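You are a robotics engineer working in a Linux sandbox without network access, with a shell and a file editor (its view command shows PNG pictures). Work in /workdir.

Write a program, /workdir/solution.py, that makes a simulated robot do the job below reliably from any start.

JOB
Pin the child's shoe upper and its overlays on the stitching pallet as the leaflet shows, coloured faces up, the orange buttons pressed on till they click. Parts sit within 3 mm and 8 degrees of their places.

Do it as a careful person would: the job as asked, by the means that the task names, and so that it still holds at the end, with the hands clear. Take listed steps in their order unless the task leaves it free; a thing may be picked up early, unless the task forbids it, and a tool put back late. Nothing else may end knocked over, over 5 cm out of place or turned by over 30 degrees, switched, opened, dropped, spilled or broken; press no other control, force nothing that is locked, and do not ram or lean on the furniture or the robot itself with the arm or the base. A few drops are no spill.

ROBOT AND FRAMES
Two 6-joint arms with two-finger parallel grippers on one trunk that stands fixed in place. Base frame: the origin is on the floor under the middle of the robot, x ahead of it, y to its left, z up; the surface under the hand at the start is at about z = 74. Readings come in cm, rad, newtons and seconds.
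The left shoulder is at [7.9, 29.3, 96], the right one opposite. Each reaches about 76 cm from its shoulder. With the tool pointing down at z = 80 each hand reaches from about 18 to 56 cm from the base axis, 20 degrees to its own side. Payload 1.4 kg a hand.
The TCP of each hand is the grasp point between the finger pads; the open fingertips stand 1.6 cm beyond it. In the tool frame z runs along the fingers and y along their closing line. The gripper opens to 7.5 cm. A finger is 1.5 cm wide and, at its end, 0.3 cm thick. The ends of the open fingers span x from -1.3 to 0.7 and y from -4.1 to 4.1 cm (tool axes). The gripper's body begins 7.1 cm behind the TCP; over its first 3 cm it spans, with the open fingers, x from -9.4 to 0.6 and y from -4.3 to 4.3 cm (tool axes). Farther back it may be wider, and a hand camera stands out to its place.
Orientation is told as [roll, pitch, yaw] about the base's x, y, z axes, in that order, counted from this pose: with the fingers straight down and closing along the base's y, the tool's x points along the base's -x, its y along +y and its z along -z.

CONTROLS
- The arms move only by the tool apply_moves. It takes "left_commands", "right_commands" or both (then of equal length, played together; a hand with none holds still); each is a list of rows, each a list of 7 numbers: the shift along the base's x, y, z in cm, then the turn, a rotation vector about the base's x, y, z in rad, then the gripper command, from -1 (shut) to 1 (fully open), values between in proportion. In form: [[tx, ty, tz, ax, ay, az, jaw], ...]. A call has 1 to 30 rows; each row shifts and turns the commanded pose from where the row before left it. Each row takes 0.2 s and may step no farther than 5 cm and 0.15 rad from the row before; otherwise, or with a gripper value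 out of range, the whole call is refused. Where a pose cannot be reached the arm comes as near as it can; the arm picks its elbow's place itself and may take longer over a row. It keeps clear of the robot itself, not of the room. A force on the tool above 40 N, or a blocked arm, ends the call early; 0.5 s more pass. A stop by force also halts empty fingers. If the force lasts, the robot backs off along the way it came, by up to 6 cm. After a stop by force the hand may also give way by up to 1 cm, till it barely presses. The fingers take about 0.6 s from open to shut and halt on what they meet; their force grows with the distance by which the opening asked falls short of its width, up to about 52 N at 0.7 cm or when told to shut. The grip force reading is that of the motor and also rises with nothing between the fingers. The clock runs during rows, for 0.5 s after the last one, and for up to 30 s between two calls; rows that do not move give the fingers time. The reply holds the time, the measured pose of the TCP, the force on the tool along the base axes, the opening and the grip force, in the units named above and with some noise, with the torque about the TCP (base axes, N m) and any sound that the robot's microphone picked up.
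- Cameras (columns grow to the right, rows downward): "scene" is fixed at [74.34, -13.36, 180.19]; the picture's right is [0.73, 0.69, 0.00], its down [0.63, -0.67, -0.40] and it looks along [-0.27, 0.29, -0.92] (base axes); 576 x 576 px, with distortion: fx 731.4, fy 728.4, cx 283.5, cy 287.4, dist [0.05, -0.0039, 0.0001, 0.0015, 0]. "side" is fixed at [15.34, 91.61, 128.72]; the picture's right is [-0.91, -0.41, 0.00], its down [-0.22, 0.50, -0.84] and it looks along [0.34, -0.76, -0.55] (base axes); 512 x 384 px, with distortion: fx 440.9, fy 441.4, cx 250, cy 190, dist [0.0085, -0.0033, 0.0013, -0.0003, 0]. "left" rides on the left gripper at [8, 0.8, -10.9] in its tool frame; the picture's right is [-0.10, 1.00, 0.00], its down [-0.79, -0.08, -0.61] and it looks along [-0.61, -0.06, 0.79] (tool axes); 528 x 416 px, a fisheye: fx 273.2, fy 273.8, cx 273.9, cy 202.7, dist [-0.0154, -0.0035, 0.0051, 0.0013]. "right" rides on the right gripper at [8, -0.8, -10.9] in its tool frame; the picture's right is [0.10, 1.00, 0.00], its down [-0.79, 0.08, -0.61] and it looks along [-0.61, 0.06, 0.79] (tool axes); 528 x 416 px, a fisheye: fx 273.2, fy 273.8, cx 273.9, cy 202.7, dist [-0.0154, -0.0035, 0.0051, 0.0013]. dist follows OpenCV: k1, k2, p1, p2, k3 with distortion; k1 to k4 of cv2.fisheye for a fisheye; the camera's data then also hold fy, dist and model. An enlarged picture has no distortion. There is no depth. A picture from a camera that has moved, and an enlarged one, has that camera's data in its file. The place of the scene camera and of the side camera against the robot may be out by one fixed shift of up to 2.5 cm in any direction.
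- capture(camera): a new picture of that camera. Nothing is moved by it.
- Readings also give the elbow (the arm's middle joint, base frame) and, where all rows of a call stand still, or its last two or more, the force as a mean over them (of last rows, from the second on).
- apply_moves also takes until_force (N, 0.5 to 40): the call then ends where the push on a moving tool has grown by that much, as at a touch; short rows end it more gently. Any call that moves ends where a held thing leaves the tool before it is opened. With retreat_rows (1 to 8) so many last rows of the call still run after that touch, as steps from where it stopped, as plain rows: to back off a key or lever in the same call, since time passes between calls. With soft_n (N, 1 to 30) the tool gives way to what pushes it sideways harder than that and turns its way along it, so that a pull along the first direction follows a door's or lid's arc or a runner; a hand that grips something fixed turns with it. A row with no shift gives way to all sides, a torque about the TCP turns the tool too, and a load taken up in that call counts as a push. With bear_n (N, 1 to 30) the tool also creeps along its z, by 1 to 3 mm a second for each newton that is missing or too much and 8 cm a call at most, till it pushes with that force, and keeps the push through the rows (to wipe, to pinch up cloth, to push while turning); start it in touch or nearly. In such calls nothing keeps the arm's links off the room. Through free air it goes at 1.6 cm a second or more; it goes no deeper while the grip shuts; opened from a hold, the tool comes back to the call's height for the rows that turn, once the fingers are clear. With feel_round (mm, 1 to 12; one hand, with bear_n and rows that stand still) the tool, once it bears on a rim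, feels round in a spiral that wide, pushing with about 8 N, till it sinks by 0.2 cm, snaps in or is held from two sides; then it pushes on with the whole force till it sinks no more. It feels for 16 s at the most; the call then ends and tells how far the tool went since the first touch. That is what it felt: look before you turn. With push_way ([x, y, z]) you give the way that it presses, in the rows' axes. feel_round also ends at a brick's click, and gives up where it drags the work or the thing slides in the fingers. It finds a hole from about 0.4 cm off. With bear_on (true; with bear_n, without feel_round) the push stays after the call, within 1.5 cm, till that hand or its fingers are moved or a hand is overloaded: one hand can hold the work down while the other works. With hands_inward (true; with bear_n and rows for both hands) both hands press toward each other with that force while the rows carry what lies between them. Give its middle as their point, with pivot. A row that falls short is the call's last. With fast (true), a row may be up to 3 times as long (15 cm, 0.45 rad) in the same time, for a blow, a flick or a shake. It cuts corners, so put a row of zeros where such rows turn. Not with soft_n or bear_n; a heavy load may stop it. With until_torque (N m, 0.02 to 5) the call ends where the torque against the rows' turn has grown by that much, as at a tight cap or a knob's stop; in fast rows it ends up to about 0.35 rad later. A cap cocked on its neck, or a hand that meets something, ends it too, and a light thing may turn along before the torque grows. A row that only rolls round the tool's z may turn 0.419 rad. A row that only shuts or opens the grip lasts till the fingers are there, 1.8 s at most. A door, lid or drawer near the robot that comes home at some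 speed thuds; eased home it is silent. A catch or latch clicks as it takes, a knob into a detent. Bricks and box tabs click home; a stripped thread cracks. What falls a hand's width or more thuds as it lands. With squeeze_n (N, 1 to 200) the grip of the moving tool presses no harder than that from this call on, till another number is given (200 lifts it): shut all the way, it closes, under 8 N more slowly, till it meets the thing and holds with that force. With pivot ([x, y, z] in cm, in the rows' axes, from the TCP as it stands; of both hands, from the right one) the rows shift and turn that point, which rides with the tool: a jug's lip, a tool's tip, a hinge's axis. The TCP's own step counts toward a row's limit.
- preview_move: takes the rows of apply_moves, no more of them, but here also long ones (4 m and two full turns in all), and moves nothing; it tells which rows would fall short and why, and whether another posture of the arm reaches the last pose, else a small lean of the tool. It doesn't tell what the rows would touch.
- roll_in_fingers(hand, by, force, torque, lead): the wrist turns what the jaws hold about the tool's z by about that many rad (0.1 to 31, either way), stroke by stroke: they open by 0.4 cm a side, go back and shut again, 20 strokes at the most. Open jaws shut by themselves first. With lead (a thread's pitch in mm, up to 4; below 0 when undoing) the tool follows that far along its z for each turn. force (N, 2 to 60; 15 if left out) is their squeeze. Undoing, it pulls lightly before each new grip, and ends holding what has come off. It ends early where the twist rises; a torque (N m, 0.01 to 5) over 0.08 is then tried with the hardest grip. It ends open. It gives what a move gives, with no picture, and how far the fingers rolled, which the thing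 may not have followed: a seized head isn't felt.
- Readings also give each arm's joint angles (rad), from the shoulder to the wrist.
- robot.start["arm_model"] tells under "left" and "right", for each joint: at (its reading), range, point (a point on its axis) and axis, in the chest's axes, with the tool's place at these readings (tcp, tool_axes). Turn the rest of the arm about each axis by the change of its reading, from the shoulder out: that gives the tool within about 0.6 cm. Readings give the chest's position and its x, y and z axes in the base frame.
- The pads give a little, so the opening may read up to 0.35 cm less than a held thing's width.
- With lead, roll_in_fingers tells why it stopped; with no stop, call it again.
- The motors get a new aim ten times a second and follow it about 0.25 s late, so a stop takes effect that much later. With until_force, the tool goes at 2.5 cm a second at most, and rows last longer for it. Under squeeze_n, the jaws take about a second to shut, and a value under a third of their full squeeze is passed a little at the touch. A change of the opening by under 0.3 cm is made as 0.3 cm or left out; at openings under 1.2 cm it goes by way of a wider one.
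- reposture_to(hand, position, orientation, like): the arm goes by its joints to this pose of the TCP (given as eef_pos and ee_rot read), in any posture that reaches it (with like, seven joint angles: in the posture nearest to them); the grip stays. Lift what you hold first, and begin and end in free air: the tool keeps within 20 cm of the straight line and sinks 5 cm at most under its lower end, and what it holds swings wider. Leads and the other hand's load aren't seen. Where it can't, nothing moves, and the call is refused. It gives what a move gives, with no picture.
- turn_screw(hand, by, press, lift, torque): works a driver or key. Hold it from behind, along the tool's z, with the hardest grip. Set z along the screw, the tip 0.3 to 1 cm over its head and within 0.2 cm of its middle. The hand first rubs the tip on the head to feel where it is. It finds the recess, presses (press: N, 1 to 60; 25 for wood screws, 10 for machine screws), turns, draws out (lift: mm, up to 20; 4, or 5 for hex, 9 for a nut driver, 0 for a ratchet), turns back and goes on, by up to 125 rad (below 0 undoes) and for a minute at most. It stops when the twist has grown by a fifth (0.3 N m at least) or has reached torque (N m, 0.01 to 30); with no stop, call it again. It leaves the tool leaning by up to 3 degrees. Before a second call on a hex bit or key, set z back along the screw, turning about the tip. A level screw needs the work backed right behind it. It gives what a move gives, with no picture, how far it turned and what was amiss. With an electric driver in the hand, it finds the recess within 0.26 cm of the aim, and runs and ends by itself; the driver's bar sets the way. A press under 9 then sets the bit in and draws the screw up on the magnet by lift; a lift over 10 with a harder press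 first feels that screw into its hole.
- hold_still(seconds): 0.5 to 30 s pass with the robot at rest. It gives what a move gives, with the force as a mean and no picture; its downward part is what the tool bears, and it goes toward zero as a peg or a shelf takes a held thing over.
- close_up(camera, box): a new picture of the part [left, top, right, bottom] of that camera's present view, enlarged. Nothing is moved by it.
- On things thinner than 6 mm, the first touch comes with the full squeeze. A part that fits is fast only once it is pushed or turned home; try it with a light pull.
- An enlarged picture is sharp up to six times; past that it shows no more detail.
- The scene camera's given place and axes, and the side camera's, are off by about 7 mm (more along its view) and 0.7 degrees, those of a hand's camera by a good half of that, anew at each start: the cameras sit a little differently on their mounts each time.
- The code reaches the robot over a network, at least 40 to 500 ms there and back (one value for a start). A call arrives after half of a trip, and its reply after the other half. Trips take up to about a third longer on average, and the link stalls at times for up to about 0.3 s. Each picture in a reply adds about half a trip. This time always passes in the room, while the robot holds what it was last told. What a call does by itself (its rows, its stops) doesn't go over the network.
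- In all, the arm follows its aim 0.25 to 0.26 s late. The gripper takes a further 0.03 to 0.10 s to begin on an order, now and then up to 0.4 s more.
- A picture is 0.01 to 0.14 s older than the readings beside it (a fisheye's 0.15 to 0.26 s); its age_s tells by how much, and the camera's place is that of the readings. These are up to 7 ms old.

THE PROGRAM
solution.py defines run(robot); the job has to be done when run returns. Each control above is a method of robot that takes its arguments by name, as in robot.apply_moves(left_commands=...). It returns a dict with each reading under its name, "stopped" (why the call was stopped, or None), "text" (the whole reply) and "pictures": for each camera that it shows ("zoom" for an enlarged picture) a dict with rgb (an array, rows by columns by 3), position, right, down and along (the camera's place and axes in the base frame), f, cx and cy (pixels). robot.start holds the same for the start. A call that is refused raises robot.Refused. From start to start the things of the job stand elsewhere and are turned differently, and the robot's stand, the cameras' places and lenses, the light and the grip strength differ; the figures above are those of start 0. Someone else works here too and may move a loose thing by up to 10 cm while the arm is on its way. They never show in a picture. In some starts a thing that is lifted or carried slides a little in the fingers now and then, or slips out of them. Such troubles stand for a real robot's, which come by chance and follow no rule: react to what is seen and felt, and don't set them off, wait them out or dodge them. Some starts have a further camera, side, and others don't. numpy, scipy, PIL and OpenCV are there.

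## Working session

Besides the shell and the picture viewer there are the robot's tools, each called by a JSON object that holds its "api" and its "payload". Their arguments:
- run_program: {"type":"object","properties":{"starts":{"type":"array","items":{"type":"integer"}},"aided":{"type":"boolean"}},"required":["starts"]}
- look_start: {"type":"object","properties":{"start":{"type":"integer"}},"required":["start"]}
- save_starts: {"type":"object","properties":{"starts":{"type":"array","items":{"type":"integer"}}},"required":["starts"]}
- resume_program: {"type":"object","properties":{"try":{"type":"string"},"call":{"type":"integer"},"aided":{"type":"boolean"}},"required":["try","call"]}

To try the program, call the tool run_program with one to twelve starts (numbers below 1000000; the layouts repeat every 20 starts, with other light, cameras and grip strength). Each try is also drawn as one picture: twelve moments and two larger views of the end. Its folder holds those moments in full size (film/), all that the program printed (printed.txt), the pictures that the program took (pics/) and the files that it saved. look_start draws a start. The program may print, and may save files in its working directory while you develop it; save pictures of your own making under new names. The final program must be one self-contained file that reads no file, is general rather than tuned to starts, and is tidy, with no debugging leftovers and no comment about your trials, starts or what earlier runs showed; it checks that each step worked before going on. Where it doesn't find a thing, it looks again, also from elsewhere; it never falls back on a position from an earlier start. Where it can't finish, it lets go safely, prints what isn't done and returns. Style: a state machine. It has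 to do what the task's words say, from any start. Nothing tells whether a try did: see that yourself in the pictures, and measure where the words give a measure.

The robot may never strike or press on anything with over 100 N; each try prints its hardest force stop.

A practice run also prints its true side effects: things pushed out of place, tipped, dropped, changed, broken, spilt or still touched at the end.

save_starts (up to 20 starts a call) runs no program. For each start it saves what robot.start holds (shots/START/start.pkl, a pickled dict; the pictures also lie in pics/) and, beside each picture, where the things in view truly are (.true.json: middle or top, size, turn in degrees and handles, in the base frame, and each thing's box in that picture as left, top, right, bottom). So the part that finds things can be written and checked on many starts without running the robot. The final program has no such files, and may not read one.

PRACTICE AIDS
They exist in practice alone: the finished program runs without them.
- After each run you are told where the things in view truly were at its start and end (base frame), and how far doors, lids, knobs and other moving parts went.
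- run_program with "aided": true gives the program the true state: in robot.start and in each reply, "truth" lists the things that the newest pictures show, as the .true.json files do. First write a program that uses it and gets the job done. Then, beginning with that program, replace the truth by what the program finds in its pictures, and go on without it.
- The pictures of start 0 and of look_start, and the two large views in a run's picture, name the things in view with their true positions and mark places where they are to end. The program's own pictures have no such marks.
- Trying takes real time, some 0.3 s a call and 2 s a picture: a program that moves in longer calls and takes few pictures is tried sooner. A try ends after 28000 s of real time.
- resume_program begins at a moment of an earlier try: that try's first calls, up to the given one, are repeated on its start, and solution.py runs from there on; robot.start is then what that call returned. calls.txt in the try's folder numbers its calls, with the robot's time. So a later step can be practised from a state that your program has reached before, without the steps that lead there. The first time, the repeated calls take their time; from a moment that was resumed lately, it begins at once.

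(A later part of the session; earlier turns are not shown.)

```bash
cd /workdir && cat src/job.py | sed -n 520,540p; cat src/shapes.py src/plan.py
```

```text
        return self.begin_part

    def finish(self):
        for kind, _ in self.todo:
            print(f"Not done: the {kind.name} is not pinned.")
        for hand in self.hands:
            self.park(hand)


def run(robot):
    job = Job(robot)
    job.run(job.begin_part)


# ---------------------------------------------------------------- the things of the job (cm)
# A thing's frame lies in its top face. The toe of the pallet, the vamp and the toe cap points along -y.

ROUND = 12


def mirrored(half):
    return np.array(half + [(-x, y) for x, y in reversed(half)])


class Kind:
    """A sort of thing: its shape, how it shows in a picture and where it can be pinched.

    A grip is the middle between the fingers, the heading of their closing line, the width there and a cost.
    `tapered` grips are those on edges that are not parallel.
    """

    def __init__(self, name, outline, thick, tone, contrast, pitch, symmetry=1, holes=(), eyes=(), grips=(), tapered=(), edge=None):
        self.name, self.outline, self.thick, self.tone, self.contrast = name, np.array(outline), thick, tone, contrast
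        self.pitch, self.symmetry, self.grips, self.tapered = pitch, symmetry, [*grips, *tapered], tapered
        self.holes, self.middle = at_height(np.reshape(holes, (-1, 2)), -thick), -UP * thick / 2
        self.radius = np.linalg.norm(self.outline, axis=1).max()
        self.length = cv2.arcLength(np.float32(outline), True)
        grid = np.reshape(np.mgrid[-12:12:1.2, -12:12:1.2], (2, -1)).T
        self.inside = at_height([p for p in grid if cv2.pointPolygonTest(np.float32(outline), tuple(p), False) > 0], 0)
        self.edge = edge or Edge(outline, 0.0, thick, tone, self.length / 110, contrast)
        self.marks = [self.edge] + [Rim(centres, radius, 0.0) for centres, radius in eyes]
        self.rims = [at_height(spread(outline, 0.3)[0], z) for z in (0.0, -thick)]

    def covers(self, place, other):
        """Whether a thing of this kind at one place leaves no room for the middle of another."""
        point = (inverse(levelled(place)) @ other)[:2, 3]
        return cv2.pointPolygonTest(np.float32(self.outline), tuple(point), True) > -0.9

    def alike(self, place):
        """The poses in which the thing looks just as it does at this place."""
        return [place @ flat_pose(0, 0, 0, 2 * math.pi * k / self.symmetry) for k in range(self.symmetry)]

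    def nearest_alike(self, place, like):
        turned = yaw_of(inverse(place) @ like)
        step = 2 * math.pi / self.symmetry
        return place @ flat_pose(0, 0, 0, turned if self.symmetry == ROUND else step * round(turned / step))


PINS = np.array([(0.0, -7.19), (-4.715, -5.58), (4.715, -5.58), (-3.02, 0.345), (3.02, 0.345), (-2.595, 6.34),
                 (2.595, 6.34), (-5.48, 5.0), (5.48, 5.0), (-7.655, 4.69), (7.655, 4.69)])
PIN_HEIGHT, HOLE_RADIUS = 1.39, 0.26
TOE_HOLES, PANEL_HOLES = [(0.0, 0.0), (-4.715, 1.6), (4.715, 1.6)], [(0.0, -1.1), (0.0, 1.1)]
EYELETS = [(x, 0.0) for x in (-3.0, -1.5, 0.0, 1.5, 3.0)]

PALLET = Kind("pallet", mirrored([(11.78, -11.78), (11.78, 11.78)]), 1.0, green, 0.08, 0.5, symmetry=4)
VAMP = Kind(
    "vamp",
    np.vstack([(-0.76, 0.0), mirrored([
        (-1.335, 0.42), (-1.515, 1.14), (-1.405, 1.85), (-1.235, 2.5), (-0.73, 4.06), (-0.44, 5.24), (-0.33, 6.11),
        (-0.37, 6.77), (-0.61, 7.585), (-0.97, 8.235), (-1.365, 8.81), (-2.59, 9.52), (-3.22, 9.71), (-3.88, 9.76),
        (-4.635, 9.68), (-7.19, 9.13), (-9.58, 8.74), (-9.75, 8.63), (-9.81, 8.4), (-8.715, 3.67), (-7.835, -0.5),
        (-7.55, -1.64), (-7.02, -3.39), (-6.6, -4.62), (-6.03, -5.81), (-5.325, -6.855), (-4.415, -7.745),
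        (-3.24, -8.385), (-1.955, -8.655), (-0.62, -8.74)])]),
    0.38, slate, 0.07, 0.4, holes=PINS,
    grips=[((4.55, 0.48), -12.5, 6.82, 0.0), ((-4.56, 0.32), 12.5, 6.76, 0.0)])
TOE_CAP = Kind(
    "toe cap",
    mirrored([(0.62, -1.55), (1.95, -1.46), (3.23, -1.19), (4.4, -0.54), (5.31, 0.36), (6.01, 1.4), (6.58, 2.62),
              (7.08, 4.16), (7.05, 4.31), (6.92, 4.4), (6.05, 4.4), (5.94, 4.33), (5.62, 3.9), (5.15, 3.42),
              (4.62, 2.98), (4.04, 2.61), (3.55, 2.36), (2.9, 2.09), (2.05, 1.83), (1.3, 1.69), (0.4, 1.6)]),
    0.28, white, 0.08, 0.25, holes=TOE_HOLES, eyes=[(TOE_HOLES, HOLE_RADIUS)],
    grips=[((0.0, 0.03), 90.0, 3.17, 0.0), ((-2.0, 0.2), 79.0, 3.2, 0.3), ((2.0, 0.2), 101.0, 3.2, 0.3)],
    tapered=[((side * x, y), 90 + side * angle, width, cost) for side in (-1, 1) for x, y, angle, width, cost in
             [(3.8, 0.8, 23.0, 3.15, 1.0), (5.0, 1.7, 33.0, 2.65, 2.5), (5.75, 2.6, 43.0, 2.1, 3.5), (6.0, 3.2, 68.0, 1.9, 4.5)]])
EYESTAY = Kind(
    "eyestay",
    mirrored([(3.5, -0.9), (3.73, -0.86), (3.92, -0.73), (4.05, -0.53), (4.1, -0.3), (4.1, 0.3), (4.05, 0.53),
              (3.92, 0.73), (3.73, 0.86), (3.5, 0.9)]),
    0.28, red, 0.15, 0.2, symmetry=2, holes=EYELETS[::4], eyes=[(EYELETS, 0.44)],
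    grips=[((0.0, 0.0), 90.0, 1.8, 0.0), ((-1.5, 0.0), 90.0, 1.8, 1.5), ((1.5, 0.0), 90.0, 1.8, 1.5)])
PANEL = Kind(
    "side panel",
    mirrored([(1.1, -2.1), (1.27, -2.06), (1.4, -1.97), (1.49, -1.82), (2.54, 1.56), (2.55, 1.78), (2.45, 1.99),
              (2.29, 2.08), (2.15, 2.1)]),
    0.28, blue, 0.15, 0.2, holes=PANEL_HOLES, eyes=[(PANEL_HOLES, HOLE_RADIUS)],
    grips=[((0.0, 0.0), 90.0, 4.2, 0.0)], tapered=[((0.0, 1.67), 0.0, 5.1, 4.0)])
BUTTON = Kind("button", ring((0, 0), 1.0, 48), 1.33, orange, 0.2, 0.2, symmetry=ROUND, holes=[(0.0, 0.0)],
              grips=[((0.0, 0.0), angle, 2.0, 0.0) for angle in range(0, 180, 15)], edge=Drum(1.0, 1.33, 0.15, orange, 0.2))

PRINTED_LINE = Line(VAMP.outline, 0.0, 0.4, 0.12)
PIN_TIPS = Tips(at_height(PINS, PIN_HEIGHT), 0.1)
PINNED_VAMP = LooseEdge(VAMP.outline, VAMP.thick, VAMP.thick, slate, 0.6, VAMP.contrast, sigma=0.8)


def button_pose(camera, views, fit):
    """The pose of a button that may also lie on its side or upside down, or None if the thing fitted is no button."""
    def score(rival):
        place = camera @ rival.pose
        return rival.share() - 0.12 * (tilt_of(inverse(place) @ rested(place)) > 0.15)

    def colours(radius, z):
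        return views[-1].colours(views[-1].project(carry(fit.pose, at_height(ring((0, 0), radius), z)))[None])

    if score(fit) < 0.8:
        middle = carry(camera @ fit.pose, BUTTON.middle)
        sides = [flat_pose(*middle, k * math.pi / 6) @ pose(turn([math.pi / 2, 0, 0])) @ pose(p=-BUTTON.middle) for k in range(12)]
        slack = [0.7, 0.7, 0.7, 0.03, 0.3, 0.03]
        fit = max([fit] + [Fit(views, BUTTON.marks, inverse(camera) @ T, slack, 0.5, BUTTON.middle) for T in sides], key=score)
    say("  button %.2f blue %.2f" % (score(fit), np.median(logs(colours(0.5, BUTTON.middle[2]))[2])), "axis", (camera @ fit.pose)[:3, 2], fit=fit)
    if score(fit) < 0.68 or np.median(logs(colours(0.5, BUTTON.middle[2]))[2]) > -0.28:
        return None
    facing = unit(inverse(fit.pose)[:3, 3] - BUTTON.middle)[2]
    centre, around = (colours(radius, -BUTTON.thick * (facing < 0))[..., 0] for radius in (0.13, 0.55))
    hole = np.percentile(centre, 25) < 0.7 * np.median(around)
    if abs(facing) > 0.3 and hole != (facing < 0):
        return fit.pose @ turned_about(np.eye(4), BUTTON.middle, (0, math.pi, 0))
    return fit.pose


def measure_pallet(eye, views, place, marks):
    """The pallet's fit, or None: it is looked for at `place`, then along the line of sight, then by its outline.

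    `marks` begin with the outline.
    """
    guess = inverse(eye.camera) @ place
    near = np.clip(carry(inverse(place), eye.tool[:3, 3]) * [1, 1, 0], -8, 8)
    sight = unit((carry(place, near) - eye.camera[:3, 3]) * [1, 1, 0]) @ eye.camera[:3, :3]

    def along_sight(starts, shifts):
        return [Fit(views, marks, shifted(T, k * sight), [0.3] * 3 + [0.02] * 3, 0.35, near) for T in starts for k in shifts]

    def by_outline(starts):
        fits = [Fit(views, marks[:1], inverse(eye.camera) @ T, [1.0] * 3 + [0.05] * 3, 1.2) for T in starts]
        return [PALLET.nearest_alike(fit.pose, guess) for fit in sorted(fits, key=Fit.share)[-2:]]

    def sound(fit, least):
        inner, visible = fit.agreeing(marks[1:])
        return fit.share(marks[:1]) > least + 0.2 and inner >= least * (visible - 6) and fit.doubt(near) < 0.045

    best = max(along_sight([guess], (0, -0.55, 0.55, -1.1, 1.1)), key=Fit.merit)
    if not sound(best, 0.55):
        best = max([best] + along_sight([guess] + by_outline([place]), np.arange(-3, 3.1, 0.6)), key=Fit.merit)
    if not sound(best, 0.4):
        found = by_outline(search(views[0], eye.camera, PALLET, place[:3, 3], 14, 4))
        best = max([best] + along_sight(found, (0, -0.55, 0.55)), key=Fit.merit)
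    say(" pallet", (eye.camera @ best.pose)[:3, 3], [best.agreeing([m]) for m in marks], "doubt %.3f" % best.doubt(near), sound(best, 0.35), fit=best)
    return best if sound(best, 0.35) else None


# ---------------------------------------------------------------- choosing an arm, a grip and a way to the seat

def seat_between(first, second, z, turned=0.0):
    along = PINS[second] - PINS[first]
    return flat_pose(*(PINS[first] + along / 2), z, math.atan2(along[1], along[0]) + turned)


TABLE, LAYER = 74.0, VAMP.thick + PANEL.thick
STAGES = [(VAMP, [flat_pose(0, 0, VAMP.thick, 0)]),
          (TOE_CAP, [flat_pose(*PINS[0], LAYER, 0)]),
          (EYESTAY, [seat_between(3, 5, LAYER), seat_between(4, 6, LAYER)]),
          (PANEL, [seat_between(7, 9, LAYER, -math.pi / 2), seat_between(8, 10, LAYER, -math.pi / 2)]),
          (BUTTON, [flat_pose(*PINS[k], LAYER + BUTTON.thick, 0) for k in (0, 9, 10)])]
LEANS = {0: 0.0, 10: 0.1, 20: 0.4, 28: 1.0, 36: 2.5, 41: 6.0, 45: 14.0, 48: 22.0, 50: 28.0, 52: 34.0, 54: 40.0}
TILT_ANGLES = np.repeat(np.arange(0, 0.41, 0.02), 24)[23:]
TILTS = np.array([pose(turn([angle * math.cos(k * math.pi / 12), angle * math.sin(k * math.pi / 12), 0]))
                  for k, angle in enumerate(TILT_ANGLES)])
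TIPPING_LEANS = (-28, 40)
HOVER, REGRIP, NEVER = 6.0, 5.0, 1000.0


class Hold:
    """One way for one hand to pinch a kind of thing; `tool` is the tool's pose in the thing's frame.

    The finger tips go `dip` below the thing's top, and must not stand out below it by more than `overhang`.
    """

    def __init__(self, hand, kind, grip, flip, lean):
        middle, heading, self.width, cost = grip
        self.hand, self.kind, self.lean, self.cost = hand, kind, lean, cost + LEANS[lean]
        self.off_table = 15.0 * (grip in kind.tapered)
        self.dip, self.overhang = {VAMP: (0.56, 0.95), BUTTON: (0.9 if lean < 45 else 1.1, -0.1)}.get(kind, (0.4, 0.7))
        yaw = math.radians(heading - 90 + 180 * flip)
        R = tool_turn(yaw, math.radians(lean))
        ahead = np.interp(lean, [0, 10, 20, 30, 40], [0.75, 0.7, 0.65, 0.55, 0.4] if kind is BUTTON else [0.7, 0.65, 0.45, 0.25, 0.1])
        grip = flat_pose(*middle, -self.dip, yaw)
        self.tool = pose(R, carry(grip, (-ahead, 0, 0)) - R @ FINGER_CORNER)
        self.fingers = carry(grip, [(x - ahead, side * (self.width / 2 + 0.8), 0) for x in (0, 0.7, 1.4) for side in (-1, 1)])

    def tips(self, tool):
        return carry(tool, FINGER_CORNER + np.outer([-0.5, 0.5], [0, self.width, 0]))

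    def tilts(self, seats, tool):
        """For each seat, the least tilt of the held thing that brings it well within reach, and the tilt's angle.

        Only tilts are tried with which the holes get onto the pins before anything else touches down.
        """
        kind = self.kind
        low = np.vstack([kind.rims[1][::3], self.tips(tool) - 0.1 * UP])
        drop = carry_all(TILTS, kind.holes)[..., 2].max(axis=1) - carry_all(TILTS, low)[..., 2].min(axis=1)
        allowed = TILT_ANGLES < 0.05 if kind is BUTTON else (drop < self.overhang) | (TILT_ANGLES == 0)
        middle = kind.holes.mean(axis=0)
        tilts, angles = pose(p=middle) @ TILTS[allowed] @ pose(p=-middle), TILT_ANGLES[allowed]
        best = np.argmax(np.minimum(self.hand.room(seats[:, None] @ tilts @ tool), 1.0) - 3.0 * angles, axis=1)
        return tilts[best], angles[best]

    def strain(self, places):
        """For each place of the thing, a cost that grows as the arm nears its limits."""
        tools = places @ self.tool
        room = np.minimum(self.hand.room(tools), self.hand.room(raised(tools, HOVER)) + 0.3)
        return np.where((room > 0.4) & (self.hand.clearance(tools) > 1.0), 4 / np.maximum(room, 0.4), NEVER)

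    def pinning(self, seats, pallet):
        """For each seat, the cost of putting the thing on it."""
        tilts, angles = self.tilts(raised(seats, 1.0), self.tool)
        cost = self.cost + 1.5 * (self.strain(raised(seats, 1.0) @ tilts) + self.crowding(seats, pallet) + 15 * angles)
        if self.kind is BUTTON:
            cost += 1.0 * (self.lean == 0) + 12 / (1 + self.hand.sees(raised(seats, 1.0) @ self.tool, carry(pallet, PIN_TIPS.points))) ** 2
        return cost

    def crowding(self, places, pallet):
        """For each place, a cost for fingers that come down on a pin, on the pallet's edge or, on a taper, on the table."""
        local = inverse(pallet) @ places
        fingers = carry_all(local, self.fingers)[..., :2]
        half = PALLET.outline.max()
        pin = np.linalg.norm(fingers[:, :, None] - PINS, axis=-1).min(axis=(1, 2)) < 0.9
        edge = (np.abs(local[:, :2, 3]).max(axis=1) > half) & (np.abs(fingers).max(axis=2).min(axis=1) < half + 0.4)
        return 8.0 * (pin | edge) + self.off_table * (places[:, 2, 3] < TABLE + self.kind.thick + 0.7)


class TippingHold(Hold):
    """A pinch across a fallen button at `place`, at one end of the range over which the fingers can lean."""

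    def __init__(self, hand, place, heading, lean):
        self.hand, self.kind, self.lean, self.width, self.dip, self.cost, self.off_table = hand, BUTTON, lean, 2.0, 1.5, 0.0, 0.0
        self.depth = 1.15 if tilt_of(place) < 2.3 else 1.55
        middle = carry(place, BUTTON.middle)
        self.tool = inverse(place) @ self.round(flat_pose(*middle, heading), lean)
        self.fingers = carry(inverse(place) @ flat_pose(*middle, heading), list(itertools.product((-0.7, 0, 0.7), (-1.8, 1.8), (0,))))

    def round(self, middles, lean):
        """The tool's poses at this lean, for level poses that have the button's middle as their origin."""
        return middles @ pose(tool_turn(0, math.radians(lean))) @ pose(p=(-0.05, 0, -self.depth))


def holds_of(hands, kind):
    return [Hold(hand, kind, grip, flip, lean) for hand in hands for grip in kind.grips for flip in (0, 1) for lean in LEANS
            if lean < 45 or kind is BUTTON]


Move = collections.namedtuple("Move", "cost place hold goal seat")


def cheapest_move(kind, holds, places, seats, pallet, spots=(), awkward=0.0):
    """The next move of one of the things at `places`: onto a seat or, where a new grip is needed, to one of the spots.

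    `awkward` has a further cost for each hold at each spot.
    """
    own = np.array([hold.cost + hold.off_table for hold in holds])
    take = np.array([hold.cost + hold.strain(np.array(places)) + hold.crowding(np.array(places), pallet) for hold in holds])
    rest = np.array([hold.strain(spots) for hold in holds]) + awkward if len(spots) else np.full((len(holds), 1), NEVER)
    moves = {}
    for j, seat in enumerate(seats):
        goals = np.array(kind.alike(pallet @ seat))
        pin = np.array([hold.pinning(goals, pallet) for hold in holds])
        onward = pin.min(axis=1)
        for _ in range(2):
            put = rest + REGRIP + ((own + onward)[:, None] + rest).min(axis=0)
            onward = np.minimum(onward, put.min(axis=1))
        for i, place in enumerate(places):
            h = np.argmin(take[:, i] + onward)
            goal, to = (goals[np.argmin(pin[h])], seat) if pin[h].min() <= put[h].min() else (spots[np.argmin(put[h])], None)
            moves[i, j] = Move(min(take[h, i] + onward[h], NEVER), place, holds[h], goal, to)
    pairings = ([moves[pair] for pair in enumerate(order)] for order in itertools.permutations(range(len(seats)), len(places)))
    return min(min(pairings, key=lambda pairing: sum(move.cost for move in pairing)), key=lambda move: move.cost)


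def tipping_move(hands, place, pallet, table, spots):
    """The move that takes a fallen button at one lean of the fingers and puts it down at another, so that it topples.

    A button that is upside down, or that can only be taken the wrong way round, needs further such moves.
    """
    axis, moves = place[:3, 2], []
    headings = math.atan2(axis[1], axis[0]) + np.arange(0, 6.2, math.pi if tilt_of(place) < 2.3 else math.pi / 6)
    middles = raised(spots, 1.05 - BUTTON.thick)
    for hand, heading, (first, last) in itertools.product(hands, headings, itertools.permutations(TIPPING_LEANS)):
        hold = TippingHold(hand, place, heading, first)
        goals = hold.round(middles, last) @ inverse(hold.tool)
        ends = hold.strain(goals) + hold.strain(hold.round(middles, first) @ inverse(hold.tool)).clip(0, 8) + 8.0 * (goals[:, 2, 2] < 0.5)
        ends += 6 / np.clip(table.room(spots[:, None, :3, 3]), 0.1, 4) + 3.0 * (table.room(carry_all(goals @ hold.tool, BULK[:1])) < 1)
        if len(goals):
            cost = hold.strain(place[None])[0] + hold.crowding(place[None], pallet)[0] + ends.min()
            moves.append(Move(cost, place, hold, goals[np.argmin(ends)], None))
    return min(moves, key=lambda move: move.cost, default=Move(NEVER, place, None, None, None))
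```

```bash
cd /workdir && cat src/vision.py
```

```text
# ---------------------------------------------------------------- pictures

def logs(rgb):
    v = np.log(rgb + 6.0)
    return v[..., 1], v[..., 0] - v[..., 1], v[..., 2] - v[..., 1]


def green(rgb):
    _, r, b = logs(rgb)
    return -r - 0.5 * b


def red(rgb):
    _, r, b = logs(rgb)
    return r + 0.8 * b


def blue(rgb):
    _, r, b = logs(rgb)
    return b - r


def orange(rgb):
    _, r, b = logs(rgb)
    return 0.7 * r - b


def white(rgb):
    g, _, b = logs(rgb)
    return 0.6 * g + 1.2 * b


def dark(rgb):
    g, _, b = logs(rgb)
    return b - 0.4 * g


def slate(rgb):
    g, _, b = logs(rgb)
    return b - 0.22 * g


class View:
    """One picture with its lens model and the camera's stated place."""

    def __init__(self, picture):
        self.rgb = picture["rgb"].astype(np.float32)
        self.size = np.array(self.rgb.shape[1::-1])
        axes = np.array([picture["right"], picture["down"], picture["along"]]).T
        self.place = pose(Rotation.from_matrix(axes).as_matrix(), picture["position"])
        self.focal = np.array([picture["f"], picture.get("fy", picture["f"])])
        self.centre = np.array([picture["cx"], picture["cy"]]) - 0.5
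        self.fisheye = picture.get("model") == "fisheye"
        self.dist = np.array(picture.get("dist", np.zeros(5)), float)
        self.hidden = np.zeros(self.rgb.shape[:2], np.uint8)
        self.hidden[cv2.blur(self.rgb.max(axis=2), (3, 3)) < 3] = 1

    def project(self, points):
        """Pixels of points given in the camera's frame."""
        k = self.dist
        if self.fisheye:
            r = np.hypot(points[..., 0], points[..., 1]) + 1e-9
            t = np.arctan2(r, points[..., 2])
            s = np.minimum(t, 1.3) ** 2
            xy = points[..., :2] * (t * (1 + s * (k[0] + s * (k[1] + s * (k[2] + s * k[3])))) / r)[..., None]
        else:
            x, y = np.moveaxis(points[..., :2] / np.maximum(points[..., 2:], 0.1), -1, 0)
            s = np.minimum(x * x + y * y, 1.0)
            gain = 1 + s * (k[0] + s * (k[1] + s * k[4]))
            xy = np.stack([x * gain + 2 * k[2] * x * y + k[3] * (s + 2 * x * x),
                           y * gain + 2 * k[3] * x * y + k[2] * (s + 2 * y * y)], -1)
        return xy * self.focal + self.centre

    def rays(self, pixels):
        """Unit directions, in the camera's frame, of pixels."""
        pixels = np.asarray(pixels, float)
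        flat = (pixels - self.centre) / self.focal
        for _ in range(6):
            if self.fisheye:
                t = np.linalg.norm(flat, axis=-1, keepdims=True) + 1e-9
                rays = np.concatenate([flat * np.sin(t) / t, np.cos(t)], -1)
            else:
                rays = unit(np.concatenate([flat, np.ones_like(flat[..., :1])], -1))
            flat = flat + (pixels - self.project(rays)) / self.focal
        return rays

    def colours(self, pixels):
        return cv2.remap(self.rgb, pixels.astype(np.float32), None, cv2.INTER_LINEAR, borderMode=cv2.BORDER_REPLICATE)

    def shows(self, pixels, border=3):
        inside = np.all((pixels >= border) & (pixels <= self.size - 1 - border), axis=-1)
        at = np.clip(np.rint(pixels), 0, self.size - 1).astype(int)
        return inside & (self.hidden[at[..., 1], at[..., 0]] == 0)

    def hide(self, outline, grow):
        """Marks what lies behind a closed outline, given in the camera's frame, as not to be searched."""
        pixels = np.rint(np.clip(self.project(outline), -4000, 4000)).astype(np.int32)
        cv2.fillPoly(self.hidden, [pixels], 1)
        cv2.polylines(self.hidden, [pixels], True, 1, 2 + int(2 * grow * self.scale(outline.mean(axis=0))))

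    def hide_solid(self, corners, grow):
        """The same for a small convex body."""
        hull = cv2.convexHull(self.project(corners).astype(np.float32), returnPoints=False)
        self.hide(corners[hull[:, 0]], grow)

    def copy(self):
        twin = copy.copy(self)
        twin.hidden = self.hidden.copy()
        return twin

    def scale(self, point):
        """Pixels per cm at a point given in the camera's frame."""
        return self.focal[0] / np.linalg.norm(point)


# ---------------------------------------------------------------- marks that a model is matched by

def ring(centre, radius, count=16):
    angles = np.arange(count) * 2 * math.pi / count
    return np.asarray(centre, float) + radius * np.c_[np.cos(angles), np.sin(angles)]


def at_height(points, z):
    return np.c_[points, np.full(len(points), z)]


def spread(corners, step, closed=True):
    """Evenly spaced points along a polyline, with the normals on its right-hand side."""
    corners = np.asarray(corners, float)
    path = np.vstack([corners, corners[:1]]) if closed else corners
    sides = np.diff(path, axis=0)
    ends = np.r_[0, np.cumsum(np.linalg.norm(sides, axis=1))]
    count = max(int(round(ends[-1] / step)), 2)
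    along = (np.arange(count) + 0.5) * ends[-1] / count
    side = unit(sides[np.searchsorted(ends, along) - 1])
    points = np.stack([np.interp(along, ends, column) for column in path.T], -1)
    return points, np.c_[side[:, 1], -side[:, 0]]


def peak_offset(values, index):
    """Sub-sample place of each row's peak at `index`."""
    rows = np.arange(len(values))
    index = np.clip(index, 1, values.shape[1] - 2)
    a, b, c = values[rows, index - 1], values[rows, index], values[rows, index + 1]
    return index + np.clip(0.5 * (a - c) / np.minimum(a - 2 * b + c, -1e-6), -1, 1)


class Edge:
    """An anticlockwise outline where the colour `tone` ends; `thick` is the depth of its side wall."""

    fine = False

    def __init__(self, corners, z, thick, tone, step, contrast=0.12, sigma=0.5, closed=True):
        points, normals = spread(corners, step, closed)
        self.points, self.normals = at_height(points, z), at_height(normals, 0)
        self.thick, self.tone, self.contrast, self.sigma = thick, tone, contrast, sigma

    def silhouette(self, eye):
        """Samples of the outline seen from `eye`: points, directions along and across it, and the top's edge."""
        facing = np.sum((eye - self.points) * self.normals, axis=1) > 0
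        return self.points - np.outer(facing, UP) * self.thick, np.cross(UP, self.normals), self.normals, self.points

    def profiles(self, view, T, reach):
        """The visible samples, and the steps across them at which colours are compared."""
        points, along, across, top = self.silhouette(inverse(T)[:3, 3])
        pixels = view.project(carry(T, points))
        along, across, top = (view.project(carry(T, p)) - pixels for p in (points + 0.01 * along, points + 0.01 * across, top))
        normals = unit(along[:, ::-1] * [1, -1] + 1e-12)
        normals *= np.sign(np.sum(normals * across, axis=1, keepdims=True))
        seen = view.shows(pixels) & view.shows(pixels + 2 * normals) & view.shows(pixels - 2 * normals)
        steps = np.arange(-2 * int(reach + 4), 2 * int(reach + 4) + 1) / 2.0
        return points[seen], pixels[seen], normals[seen], -np.sum(top * normals, axis=1)[seen], steps

    @staticmethod
    def across(view, pixels, normals, steps):
        line = pixels[:, None] + normals[:, None] * steps[None, :, None]
        side = normals[:, None, ::-1] * [1, -1]
        return sum(view.colours(line + k * side) for k in (-1, 0, 1)) / 3, view.shows(line, 1)

    def match(self, view, T, reach):
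        points, pixels, normals, wall, steps = self.profiles(view, T, reach)
        if not len(points):
            return None
        rgb, seen = self.across(view, pixels, normals, steps)
        width = 2.0 if reach < 8 else 3.5
        fall = -gaussian_filter1d(self.tone(rgb), width, axis=1, order=1) * width * 2.5
        score = np.tanh(fall / (3 * self.contrast))
        if self.thick:
            shade = -gaussian_filter1d(logs(rgb)[0], width, axis=1, order=1) * width * 2.5
            inner = np.clip(np.arange(len(steps)) - np.rint(2 * wall)[:, None].astype(int), 0, len(steps) - 1)
            score += 0.4 * np.tanh(np.take_along_axis(shade, inner, 1) / 0.3) * (wall[:, None] > 3) * (score > 0.2)
        score = np.where(seen & (np.abs(steps) <= reach), score * (1 - 0.35 * (steps / reach) ** 2), -1)
        best = np.argmax(score, axis=1)
        slope = np.linalg.norm(gaussian_filter1d(rgb, 1.6, axis=1, order=1), axis=2)
        near = np.abs(np.arange(len(steps)) - best[:, None]) <= 3
        place = peak_offset(slope, np.argmax(slope * near, axis=1))
        found = fall[np.arange(len(best)), best] > self.contrast
        return Matches(view, points, pixels + normals * (steps[0] + place / 2)[:, None], normals, found, self.sigma)


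class LooseEdge(Edge):
    """The outline of something with a little play, of use only in pictures too coarse to show the play."""

    def match(self, view, T, reach):
        return super().match(view, T, reach) if view.fisheye else None


class Drum(Edge):
    """The outline of a cylinder whose top edge is rounded off."""

    def __init__(self, radius, height, rounding, tone, contrast):
        super().__init__(ring((0, 0), radius, 64), 0.0, 0.0, tone, 2 * math.pi * radius / 64, contrast)
        self.radius, self.height, self.rounding = radius, height, rounding

    def silhouette(self, eye):
        out = self.normals
        sight = eye - self.radius * out + self.rounding * UP
        facing = np.sum(sight * out, axis=1)
        bulge = unit(out * abs(sight[0, 2]) + np.outer(np.maximum(-facing, 0), UP))
        top = (self.radius - self.rounding) * out + self.rounding * (bulge - UP)
        ends = np.where(((facing > 0) == (sight[0, 2] > 0))[:, None], self.radius * out - self.height * UP, top)
        half = math.acos(min(1.0, self.radius / np.linalg.norm(eye[:2])))
        sides = np.repeat([turn([0, 0, math.atan2(eye[1], eye[0]) + a])[:, 0] for a in (-half, half)], 10, 0)
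        walls = self.radius * sides - np.outer(np.tile(np.linspace(self.rounding, self.height, 12)[1:-1], 2), UP)
        points = np.vstack([ends, walls])
        return points, np.vstack([np.cross(UP, out), np.tile(UP, (20, 1))]), np.vstack([out, sides]), points


class Rim(Edge):
    """A hole's or an eyelet's rim, which may be lighter or darker than what surrounds it."""

    fine = True

    def __init__(self, centres, radius, z, sigma=0.5):
        circle = ring((0, 0), 1.0, 12)
        self.points = at_height(np.vstack([np.add(c, radius * circle) for c in centres]), z)
        self.normals = at_height(np.tile(circle, (len(centres), 1)), 0)
        self.thick, self.sigma, self.radius = 0.0, sigma, radius

    def match(self, view, T, reach):
        points, pixels, normals, _, steps = self.profiles(view, T, reach)
        if not len(points) or view.scale(carry(T, points[0])) * self.radius < 7:
            return None
        rgb, _ = self.across(view, pixels, normals, steps)
        slope = np.linalg.norm(gaussian_filter1d(rgb, 1.6, axis=1, order=1), axis=2)
        best = np.argmax(np.sqrt(slope) * np.maximum(1 - 0.7 * (steps / reach) ** 2, 0), axis=1)
        found = slope[np.arange(len(best)), best] > 2.0
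        return Matches(view, points, pixels + normals * (steps[0] + peak_offset(slope, best) / 2)[:, None], normals, found, self.sigma)


class Line(Edge):
    """A thin white printed line."""

    def __init__(self, corners, z, step, width):
        super().__init__(corners, z, 0.0, None, step, sigma=0.4)
        self.width = width

    def match(self, view, T, reach):
        points, pixels, normals, _, steps = self.profiles(view, T, reach + 3)
        if not len(points):
            return None
        rgb, seen = self.across(view, pixels, normals, steps)
        light = rgb[..., 0] + rgb[..., 2] + 12
        half = max(1.0, 0.5 * self.width * view.scale(carry(T, points.mean(axis=0))))
        core = gaussian_filter1d(light, 1.4 * half, axis=1)
        gap = int(round(2 * half + 4))
        ridge = np.log(core / np.maximum(np.roll(core, gap, 1), np.roll(core, -gap, 1)))
        score = np.where(seen & (np.abs(steps) <= reach), np.tanh(ridge / 0.3) * (1 - 0.35 * (steps / reach) ** 2), -1)
        best = np.argmax(score, axis=1)
        near = np.abs(np.arange(len(steps)) - best[:, None]) <= 2
        place = peak_offset(core, np.argmax(core * near, axis=1))
        found = ridge[np.arange(len(best)), best] > 0.07
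        return Matches(view, points, pixels + normals * (steps[0] + place / 2)[:, None], normals, found, self.sigma)


class Tips:
    """The flat tips of upright pins: a bright spot tells where a pin is sideways, its far rim where it ends."""

    fine = True

    def __init__(self, points, radius, sigma=0.35):
        self.points, self.radius, self.sigma = np.asarray(points, float), radius, sigma

    def bright_spot(self, view, pixel, axes, reach):
        half = int(2.2 * np.linalg.norm(axes, 2) + 3)
        grid = np.dstack(np.meshgrid(*[np.arange(-half, half + 0.1, 0.5)] * 2))
        r = np.sqrt(np.einsum("...i,ij,...j", grid, np.linalg.inv(axes.T @ axes + 1.2 * np.eye(2)), grid))
        disc, halo = np.clip(1.25 - r, 0, 0.5), np.clip(0.45 - np.abs(r - 1.6), 0, 1)
        span = half + int(reach) + 2
        light = view.colours(pixel + np.dstack(np.meshgrid(*[np.arange(-span, span + 0.1, 0.5)] * 2))).min(axis=2) + 6
        inner, outer = (cv2.matchTemplate(light, (k / k.sum()).astype(np.float32), cv2.TM_CCORR) for k in (disc, halo))
        gain = inner - outer
        i, j = np.unravel_index(np.argmax(gain), gain.shape)
        place = np.array([peak_offset(gain[i:i + 1], np.array([j]))[0], peak_offset(gain.T[j:j + 1], np.array([i]))[0]])
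        found = inner[i, j] > 1.15 * outer[i, j] and 0 < min(i, j) and max(i, j) < len(gain) - 1
        return pixel + (place - (len(gain) - 1) / 2) / 2, found

    def match(self, view, T, reach):
        rows = []
        for point in self.points:
            rim = point + self.radius * unit((point - inverse(T)[:3, 3]) * [1, 1, 0])
            pixel, *near = view.project(carry(T, point + self.radius * np.vstack([np.zeros(3), np.eye(3)])))
            if not view.shows(pixel + ring((0, 0), 3, 4)).all():
                continue
            axes, along = np.array(near[:2]) - pixel, unit(near[2] - pixel)
            spot, found = self.bright_spot(view, pixel, axes, reach)
            steps = np.arange(-3, 2 * np.linalg.norm(axes, 2) + 4, 0.5)
            fall = -gaussian_filter1d(view.colours((spot + np.outer(steps, along))[None]).min(axis=2), 1.2, axis=1, order=1)
            end = spot + along * (steps[0] + peak_offset(fall, np.argmax(fall, axis=1))[0] / 2)
            rows += [(point, spot, along[::-1] * [1, -1], found), (rim, end, along, found)]
        return Matches(view, *map(np.array, zip(*rows)), self.sigma) if rows else None


class Matches:
    """Model points and where a picture shows them, along one direction each."""

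    def __init__(self, view, points, pixels, normals, found, sigma):
        self.view, self.sigma, self.tried = view, sigma, len(points)
        self.points, self.pixels, self.normals = points[found], pixels[found], normals[found]

    def misses(self, T):
        return np.sum((self.view.project(carry(T, self.points)) - self.pixels) * self.normals, axis=1)


class Fit:
    """The pose, in a camera's frame, at which a model's marks agree best with that camera's pictures.

    `slack` tells how far the guess may be out, in cm along and radians about the model's own axes;
    marks are looked for up to `within` cm from where the guess puts them.
    """

    def __init__(self, views, marks, guess, slack, within, pivot=(0.0, 0.0, 0.0)):
        self.guess, self.slack, self.pivot = guess, np.asarray(slack, float), np.asarray(pivot, float)
        self.change = np.zeros(6)
        self.spread = np.diag(self.slack ** 2)
        self.refine(views, marks, within)

    @property
    def pose(self):
        return self.pose_at(self.change)

    def pose_at(self, change):
        R = turn(change[3:])
        return self.guess @ pose(R, change[:3] + self.pivot - R @ self.pivot)

    def refine(self, views, marks, within):
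        reaches = np.array([within * view.scale(carry(self.pose, self.pivot)) for view in views])
        while True:
            reaches = np.clip(reaches, 2.0, 60.0)
            T = self.pose
            found = [(mark, mark.match(view, T, reach), reach) for view, reach in zip(views, reaches)
                     for mark in marks if reach <= 5 or not mark.fine]
            self.matches = [(mark, m) for mark, m, _ in found if m is not None]
            self.settle([(m, reach) for _, m, reach in found if m is not None and len(m.points)])
            if reaches.max() <= 2.0:
                return
            reaches *= 0.55

    def settle(self, groups):
        if not groups:
            return
        reach, sigma = np.repeat([(reach, m.sigma) for m, reach in groups], [len(m.points) for m, _ in groups], 0).T

        def misses(change):
            T = self.pose_at(change)
            return np.concatenate([m.misses(T) for m, _ in groups])

        miss = misses(self.change)
        J = np.stack([misses(self.change + 1e-4 * e) - miss for e in np.eye(6)], 1) / 1e-4
        for part in (1.0, 0.7, 0.5, 0.35, 0.25, 0.25):
            weight = (1 + (miss / np.maximum(part * reach, 0.8)) ** 2) ** -2 / (sigma * reach / 2) ** 2
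            self.spread = np.linalg.inv(J.T @ (J * weight[:, None]) + np.diag(self.slack ** -2))
            self.change = self.change - self.spread @ (J.T @ (weight * miss) + self.change / self.slack ** 2)
            miss = misses(self.change)

    def agreeing(self, only=None):
        """How many of the visible samples agree with the pose, and how many were visible."""
        groups = [m for mark, m in self.matches if only is None or mark in only]
        return sum(int(np.sum(np.abs(m.misses(self.pose)) < 1.3)) for m in groups), sum(m.tried for m in groups)

    def share(self, only=None):
        good, tried = self.agreeing(only)
        return good / (tried + 4)

    def merit(self):
        good, tried = self.agreeing()
        return good - 0.4 * tried

    def doubt(self, point):
        """Standard error, in cm, of a model point's place."""
        J = np.c_[np.eye(3), np.cross(np.eye(3), np.asarray(point) - self.pivot).T]
        return math.sqrt(np.trace(J @ self.spread @ J.T))


def search(view, camera, kind, middle, span, count):
    """The likeliest level poses of a kind of thing up to `span` cm from `middle`, the best first."""
    pitch = kind.pitch
    rim = int(kind.radius / pitch) + 2
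    half = np.ceil(np.broadcast_to(span, 2) / pitch).astype(int)
    x, y = np.meshgrid(*[middle[k] + pitch * np.arange(-half[k] - rim, half[k] + rim + 1) for k in (0, 1)], indexing="ij")
    local = carry(inverse(camera), np.dstack([x, y, np.full_like(x, middle[2])]))
    pixels = view.project(local)
    seen = cv2.erode(np.uint8(view.shows(pixels, 1) & (local[..., 2] > 1)), np.ones((3, 3)))
    slope = np.array(np.gradient(cv2.GaussianBlur(kind.tone(view.colours(pixels)), (0, 0), 1.2))) * 3.3
    slope = np.float32(slope * seen / np.hypot(np.hypot(*slope), 2 * kind.contrast))
    points, normals = spread(kind.outline, kind.length / 44)
    yaws = np.linspace(0, 2 * math.pi / kind.symmetry, 1 + int(2 * math.pi / kind.symmetry * kind.radius / (1.6 * pitch)), False)
    scores = np.zeros((len(yaws), *(2 * half + 1)), np.float32)
    for score, yaw in zip(scores, yaws):
        R = turn([0, 0, yaw])[:2, :2]
        for (i, j), normal in zip(np.rint(points @ R.T / pitch).astype(int) + rim, np.float32(normals @ R.T)):
            window = slope[:, i:i + score.shape[0], j:j + score.shape[1]]
            score -= normal[0] * window[0] + normal[1] * window[1]
    best, poses = scores.max(axis=0) / len(points), []
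    while len(poses) < count and best.max() > 0.2:
        i, j = np.unravel_index(np.argmax(best), best.shape)
        poses.append(flat_pose(x[i + rim, j + rim], y[i + rim, j + rim], middle[2], yaws[np.argmax(scores[:, i, j])]))
        cv2.circle(best, (int(j), int(i)), int(max(1.5, kind.radius / 3) / pitch), 0, -1)
    return poses


class BareTable:
    """A map of how much empty table top there is round each point, from a picture of the whole bench."""

    PITCH, CORNER, SHAPE = 0.25, np.array([18.0, -36.0]), (192, 360)

    def __init__(self, view, camera, height, known):
        """`known` are points (x, y) most of which lie on the bare top."""
        grid = self.CORNER + self.PITCH * np.dstack(np.indices(self.SHAPE))
        pixels = view.project(carry(inverse(camera), np.dstack([grid, np.full(self.SHAPE, height)])))
        g, r, b = logs(cv2.GaussianBlur(view.colours(pixels), (0, 0), 1.0))
        at = self.cells(known)
        g, r, b = (c - np.median(c[at]) for c in (g, r, b))
        plain = np.hypot(*np.gradient(g)) < 0.05
        like = (np.abs(r) < 0.06) & (np.abs(b + 0.5 * r) < 0.06) & (g > -0.8) & plain & view.shows(pixels)
        labels = cv2.connectedComponents(cv2.morphologyEx(np.uint8(like), cv2.MORPH_OPEN, np.ones((3, 3))), connectivity=4)[1]
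        bare = np.isin(labels, np.flatnonzero(np.bincount(labels[at]) > 4)) & (labels > 0)
        self.map = cv2.distanceTransform(np.pad(np.uint8(bare), 1), cv2.DIST_L2, 5)[1:-1, 1:-1] * self.PITCH

    def cells(self, points):
        index = np.clip(np.rint((points[..., :2] - self.CORNER) / self.PITCH), 0, np.array(self.SHAPE) - 1).astype(int)
        return index[..., 0], index[..., 1]

    def room(self, points):
        """The least distance from the points in each row to anything but bare table."""
        return self.map[self.cells(points)].min(axis=-1)

    def spots(self, kind, height, near, within):
        """Level poses, up to `within` cm from a point, at which a thing fits."""
        shape = np.vstack([at_height(spread(kind.outline, 0.6)[0], 0), kind.inside])
        centres = self.CORNER + self.PITCH * np.argwhere(self.map[::2, ::2] > 0) * 2
        centres = centres[np.linalg.norm(centres - near, axis=1) < within]
        spots = []
        for yaw in np.arange(0, 2 * math.pi, math.pi / 12):
            T = flat_pose(0, 0, height, yaw) @ pose(p=-shape.mean(axis=0))
            margin = self.room(centres[:, None] + carry(T, shape)[:, :2])
            while len(margin) and margin.max() > 0.2:
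                k = np.argmax(margin)
                spots.append(shifted(T, (*centres[k], 0)))
                margin[np.linalg.norm(centres - centres[k], axis=1) < 3.5] = 0
        return np.reshape(spots, (-1, 4, 4))


class Camera:
    """One of the robot's cameras, fixed at the pose `camera`."""

    def __init__(self, robot, name):
        self.robot, self.name = robot, name

    def view(self, reply):
        return View(next(iter(reply["pictures"].values())))

    def look(self):
        return self.view(self.robot.capture(camera=self.name))

    def zoom(self, wide, points):
        """An enlarged picture of points given in the camera's frame."""
        pixels = wide.project(points)
        half = min(max(44, 0.55 * np.ptp(pixels, axis=0).max() + 10), wide.size.min() / 2)
        middle = np.clip((pixels.min(axis=0) + pixels.max(axis=0)) / 2, half, wide.size - half)
        return self.view(self.robot.close_up(camera=self.name, box=[int(v) for v in (*(middle - half), *(middle + half))]))

    def sharpen(self, wide, fit, kind):
        """Refines a fit in an enlarged picture; returns both pictures."""
        views = [wide, self.zoom(wide, carry(fit.pose, np.vstack(kind.rims)))]
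        fit.refine(views, kind.marks, max(0.15, 4 / wide.scale(fit.pose[:3, 3])))
        return views
```

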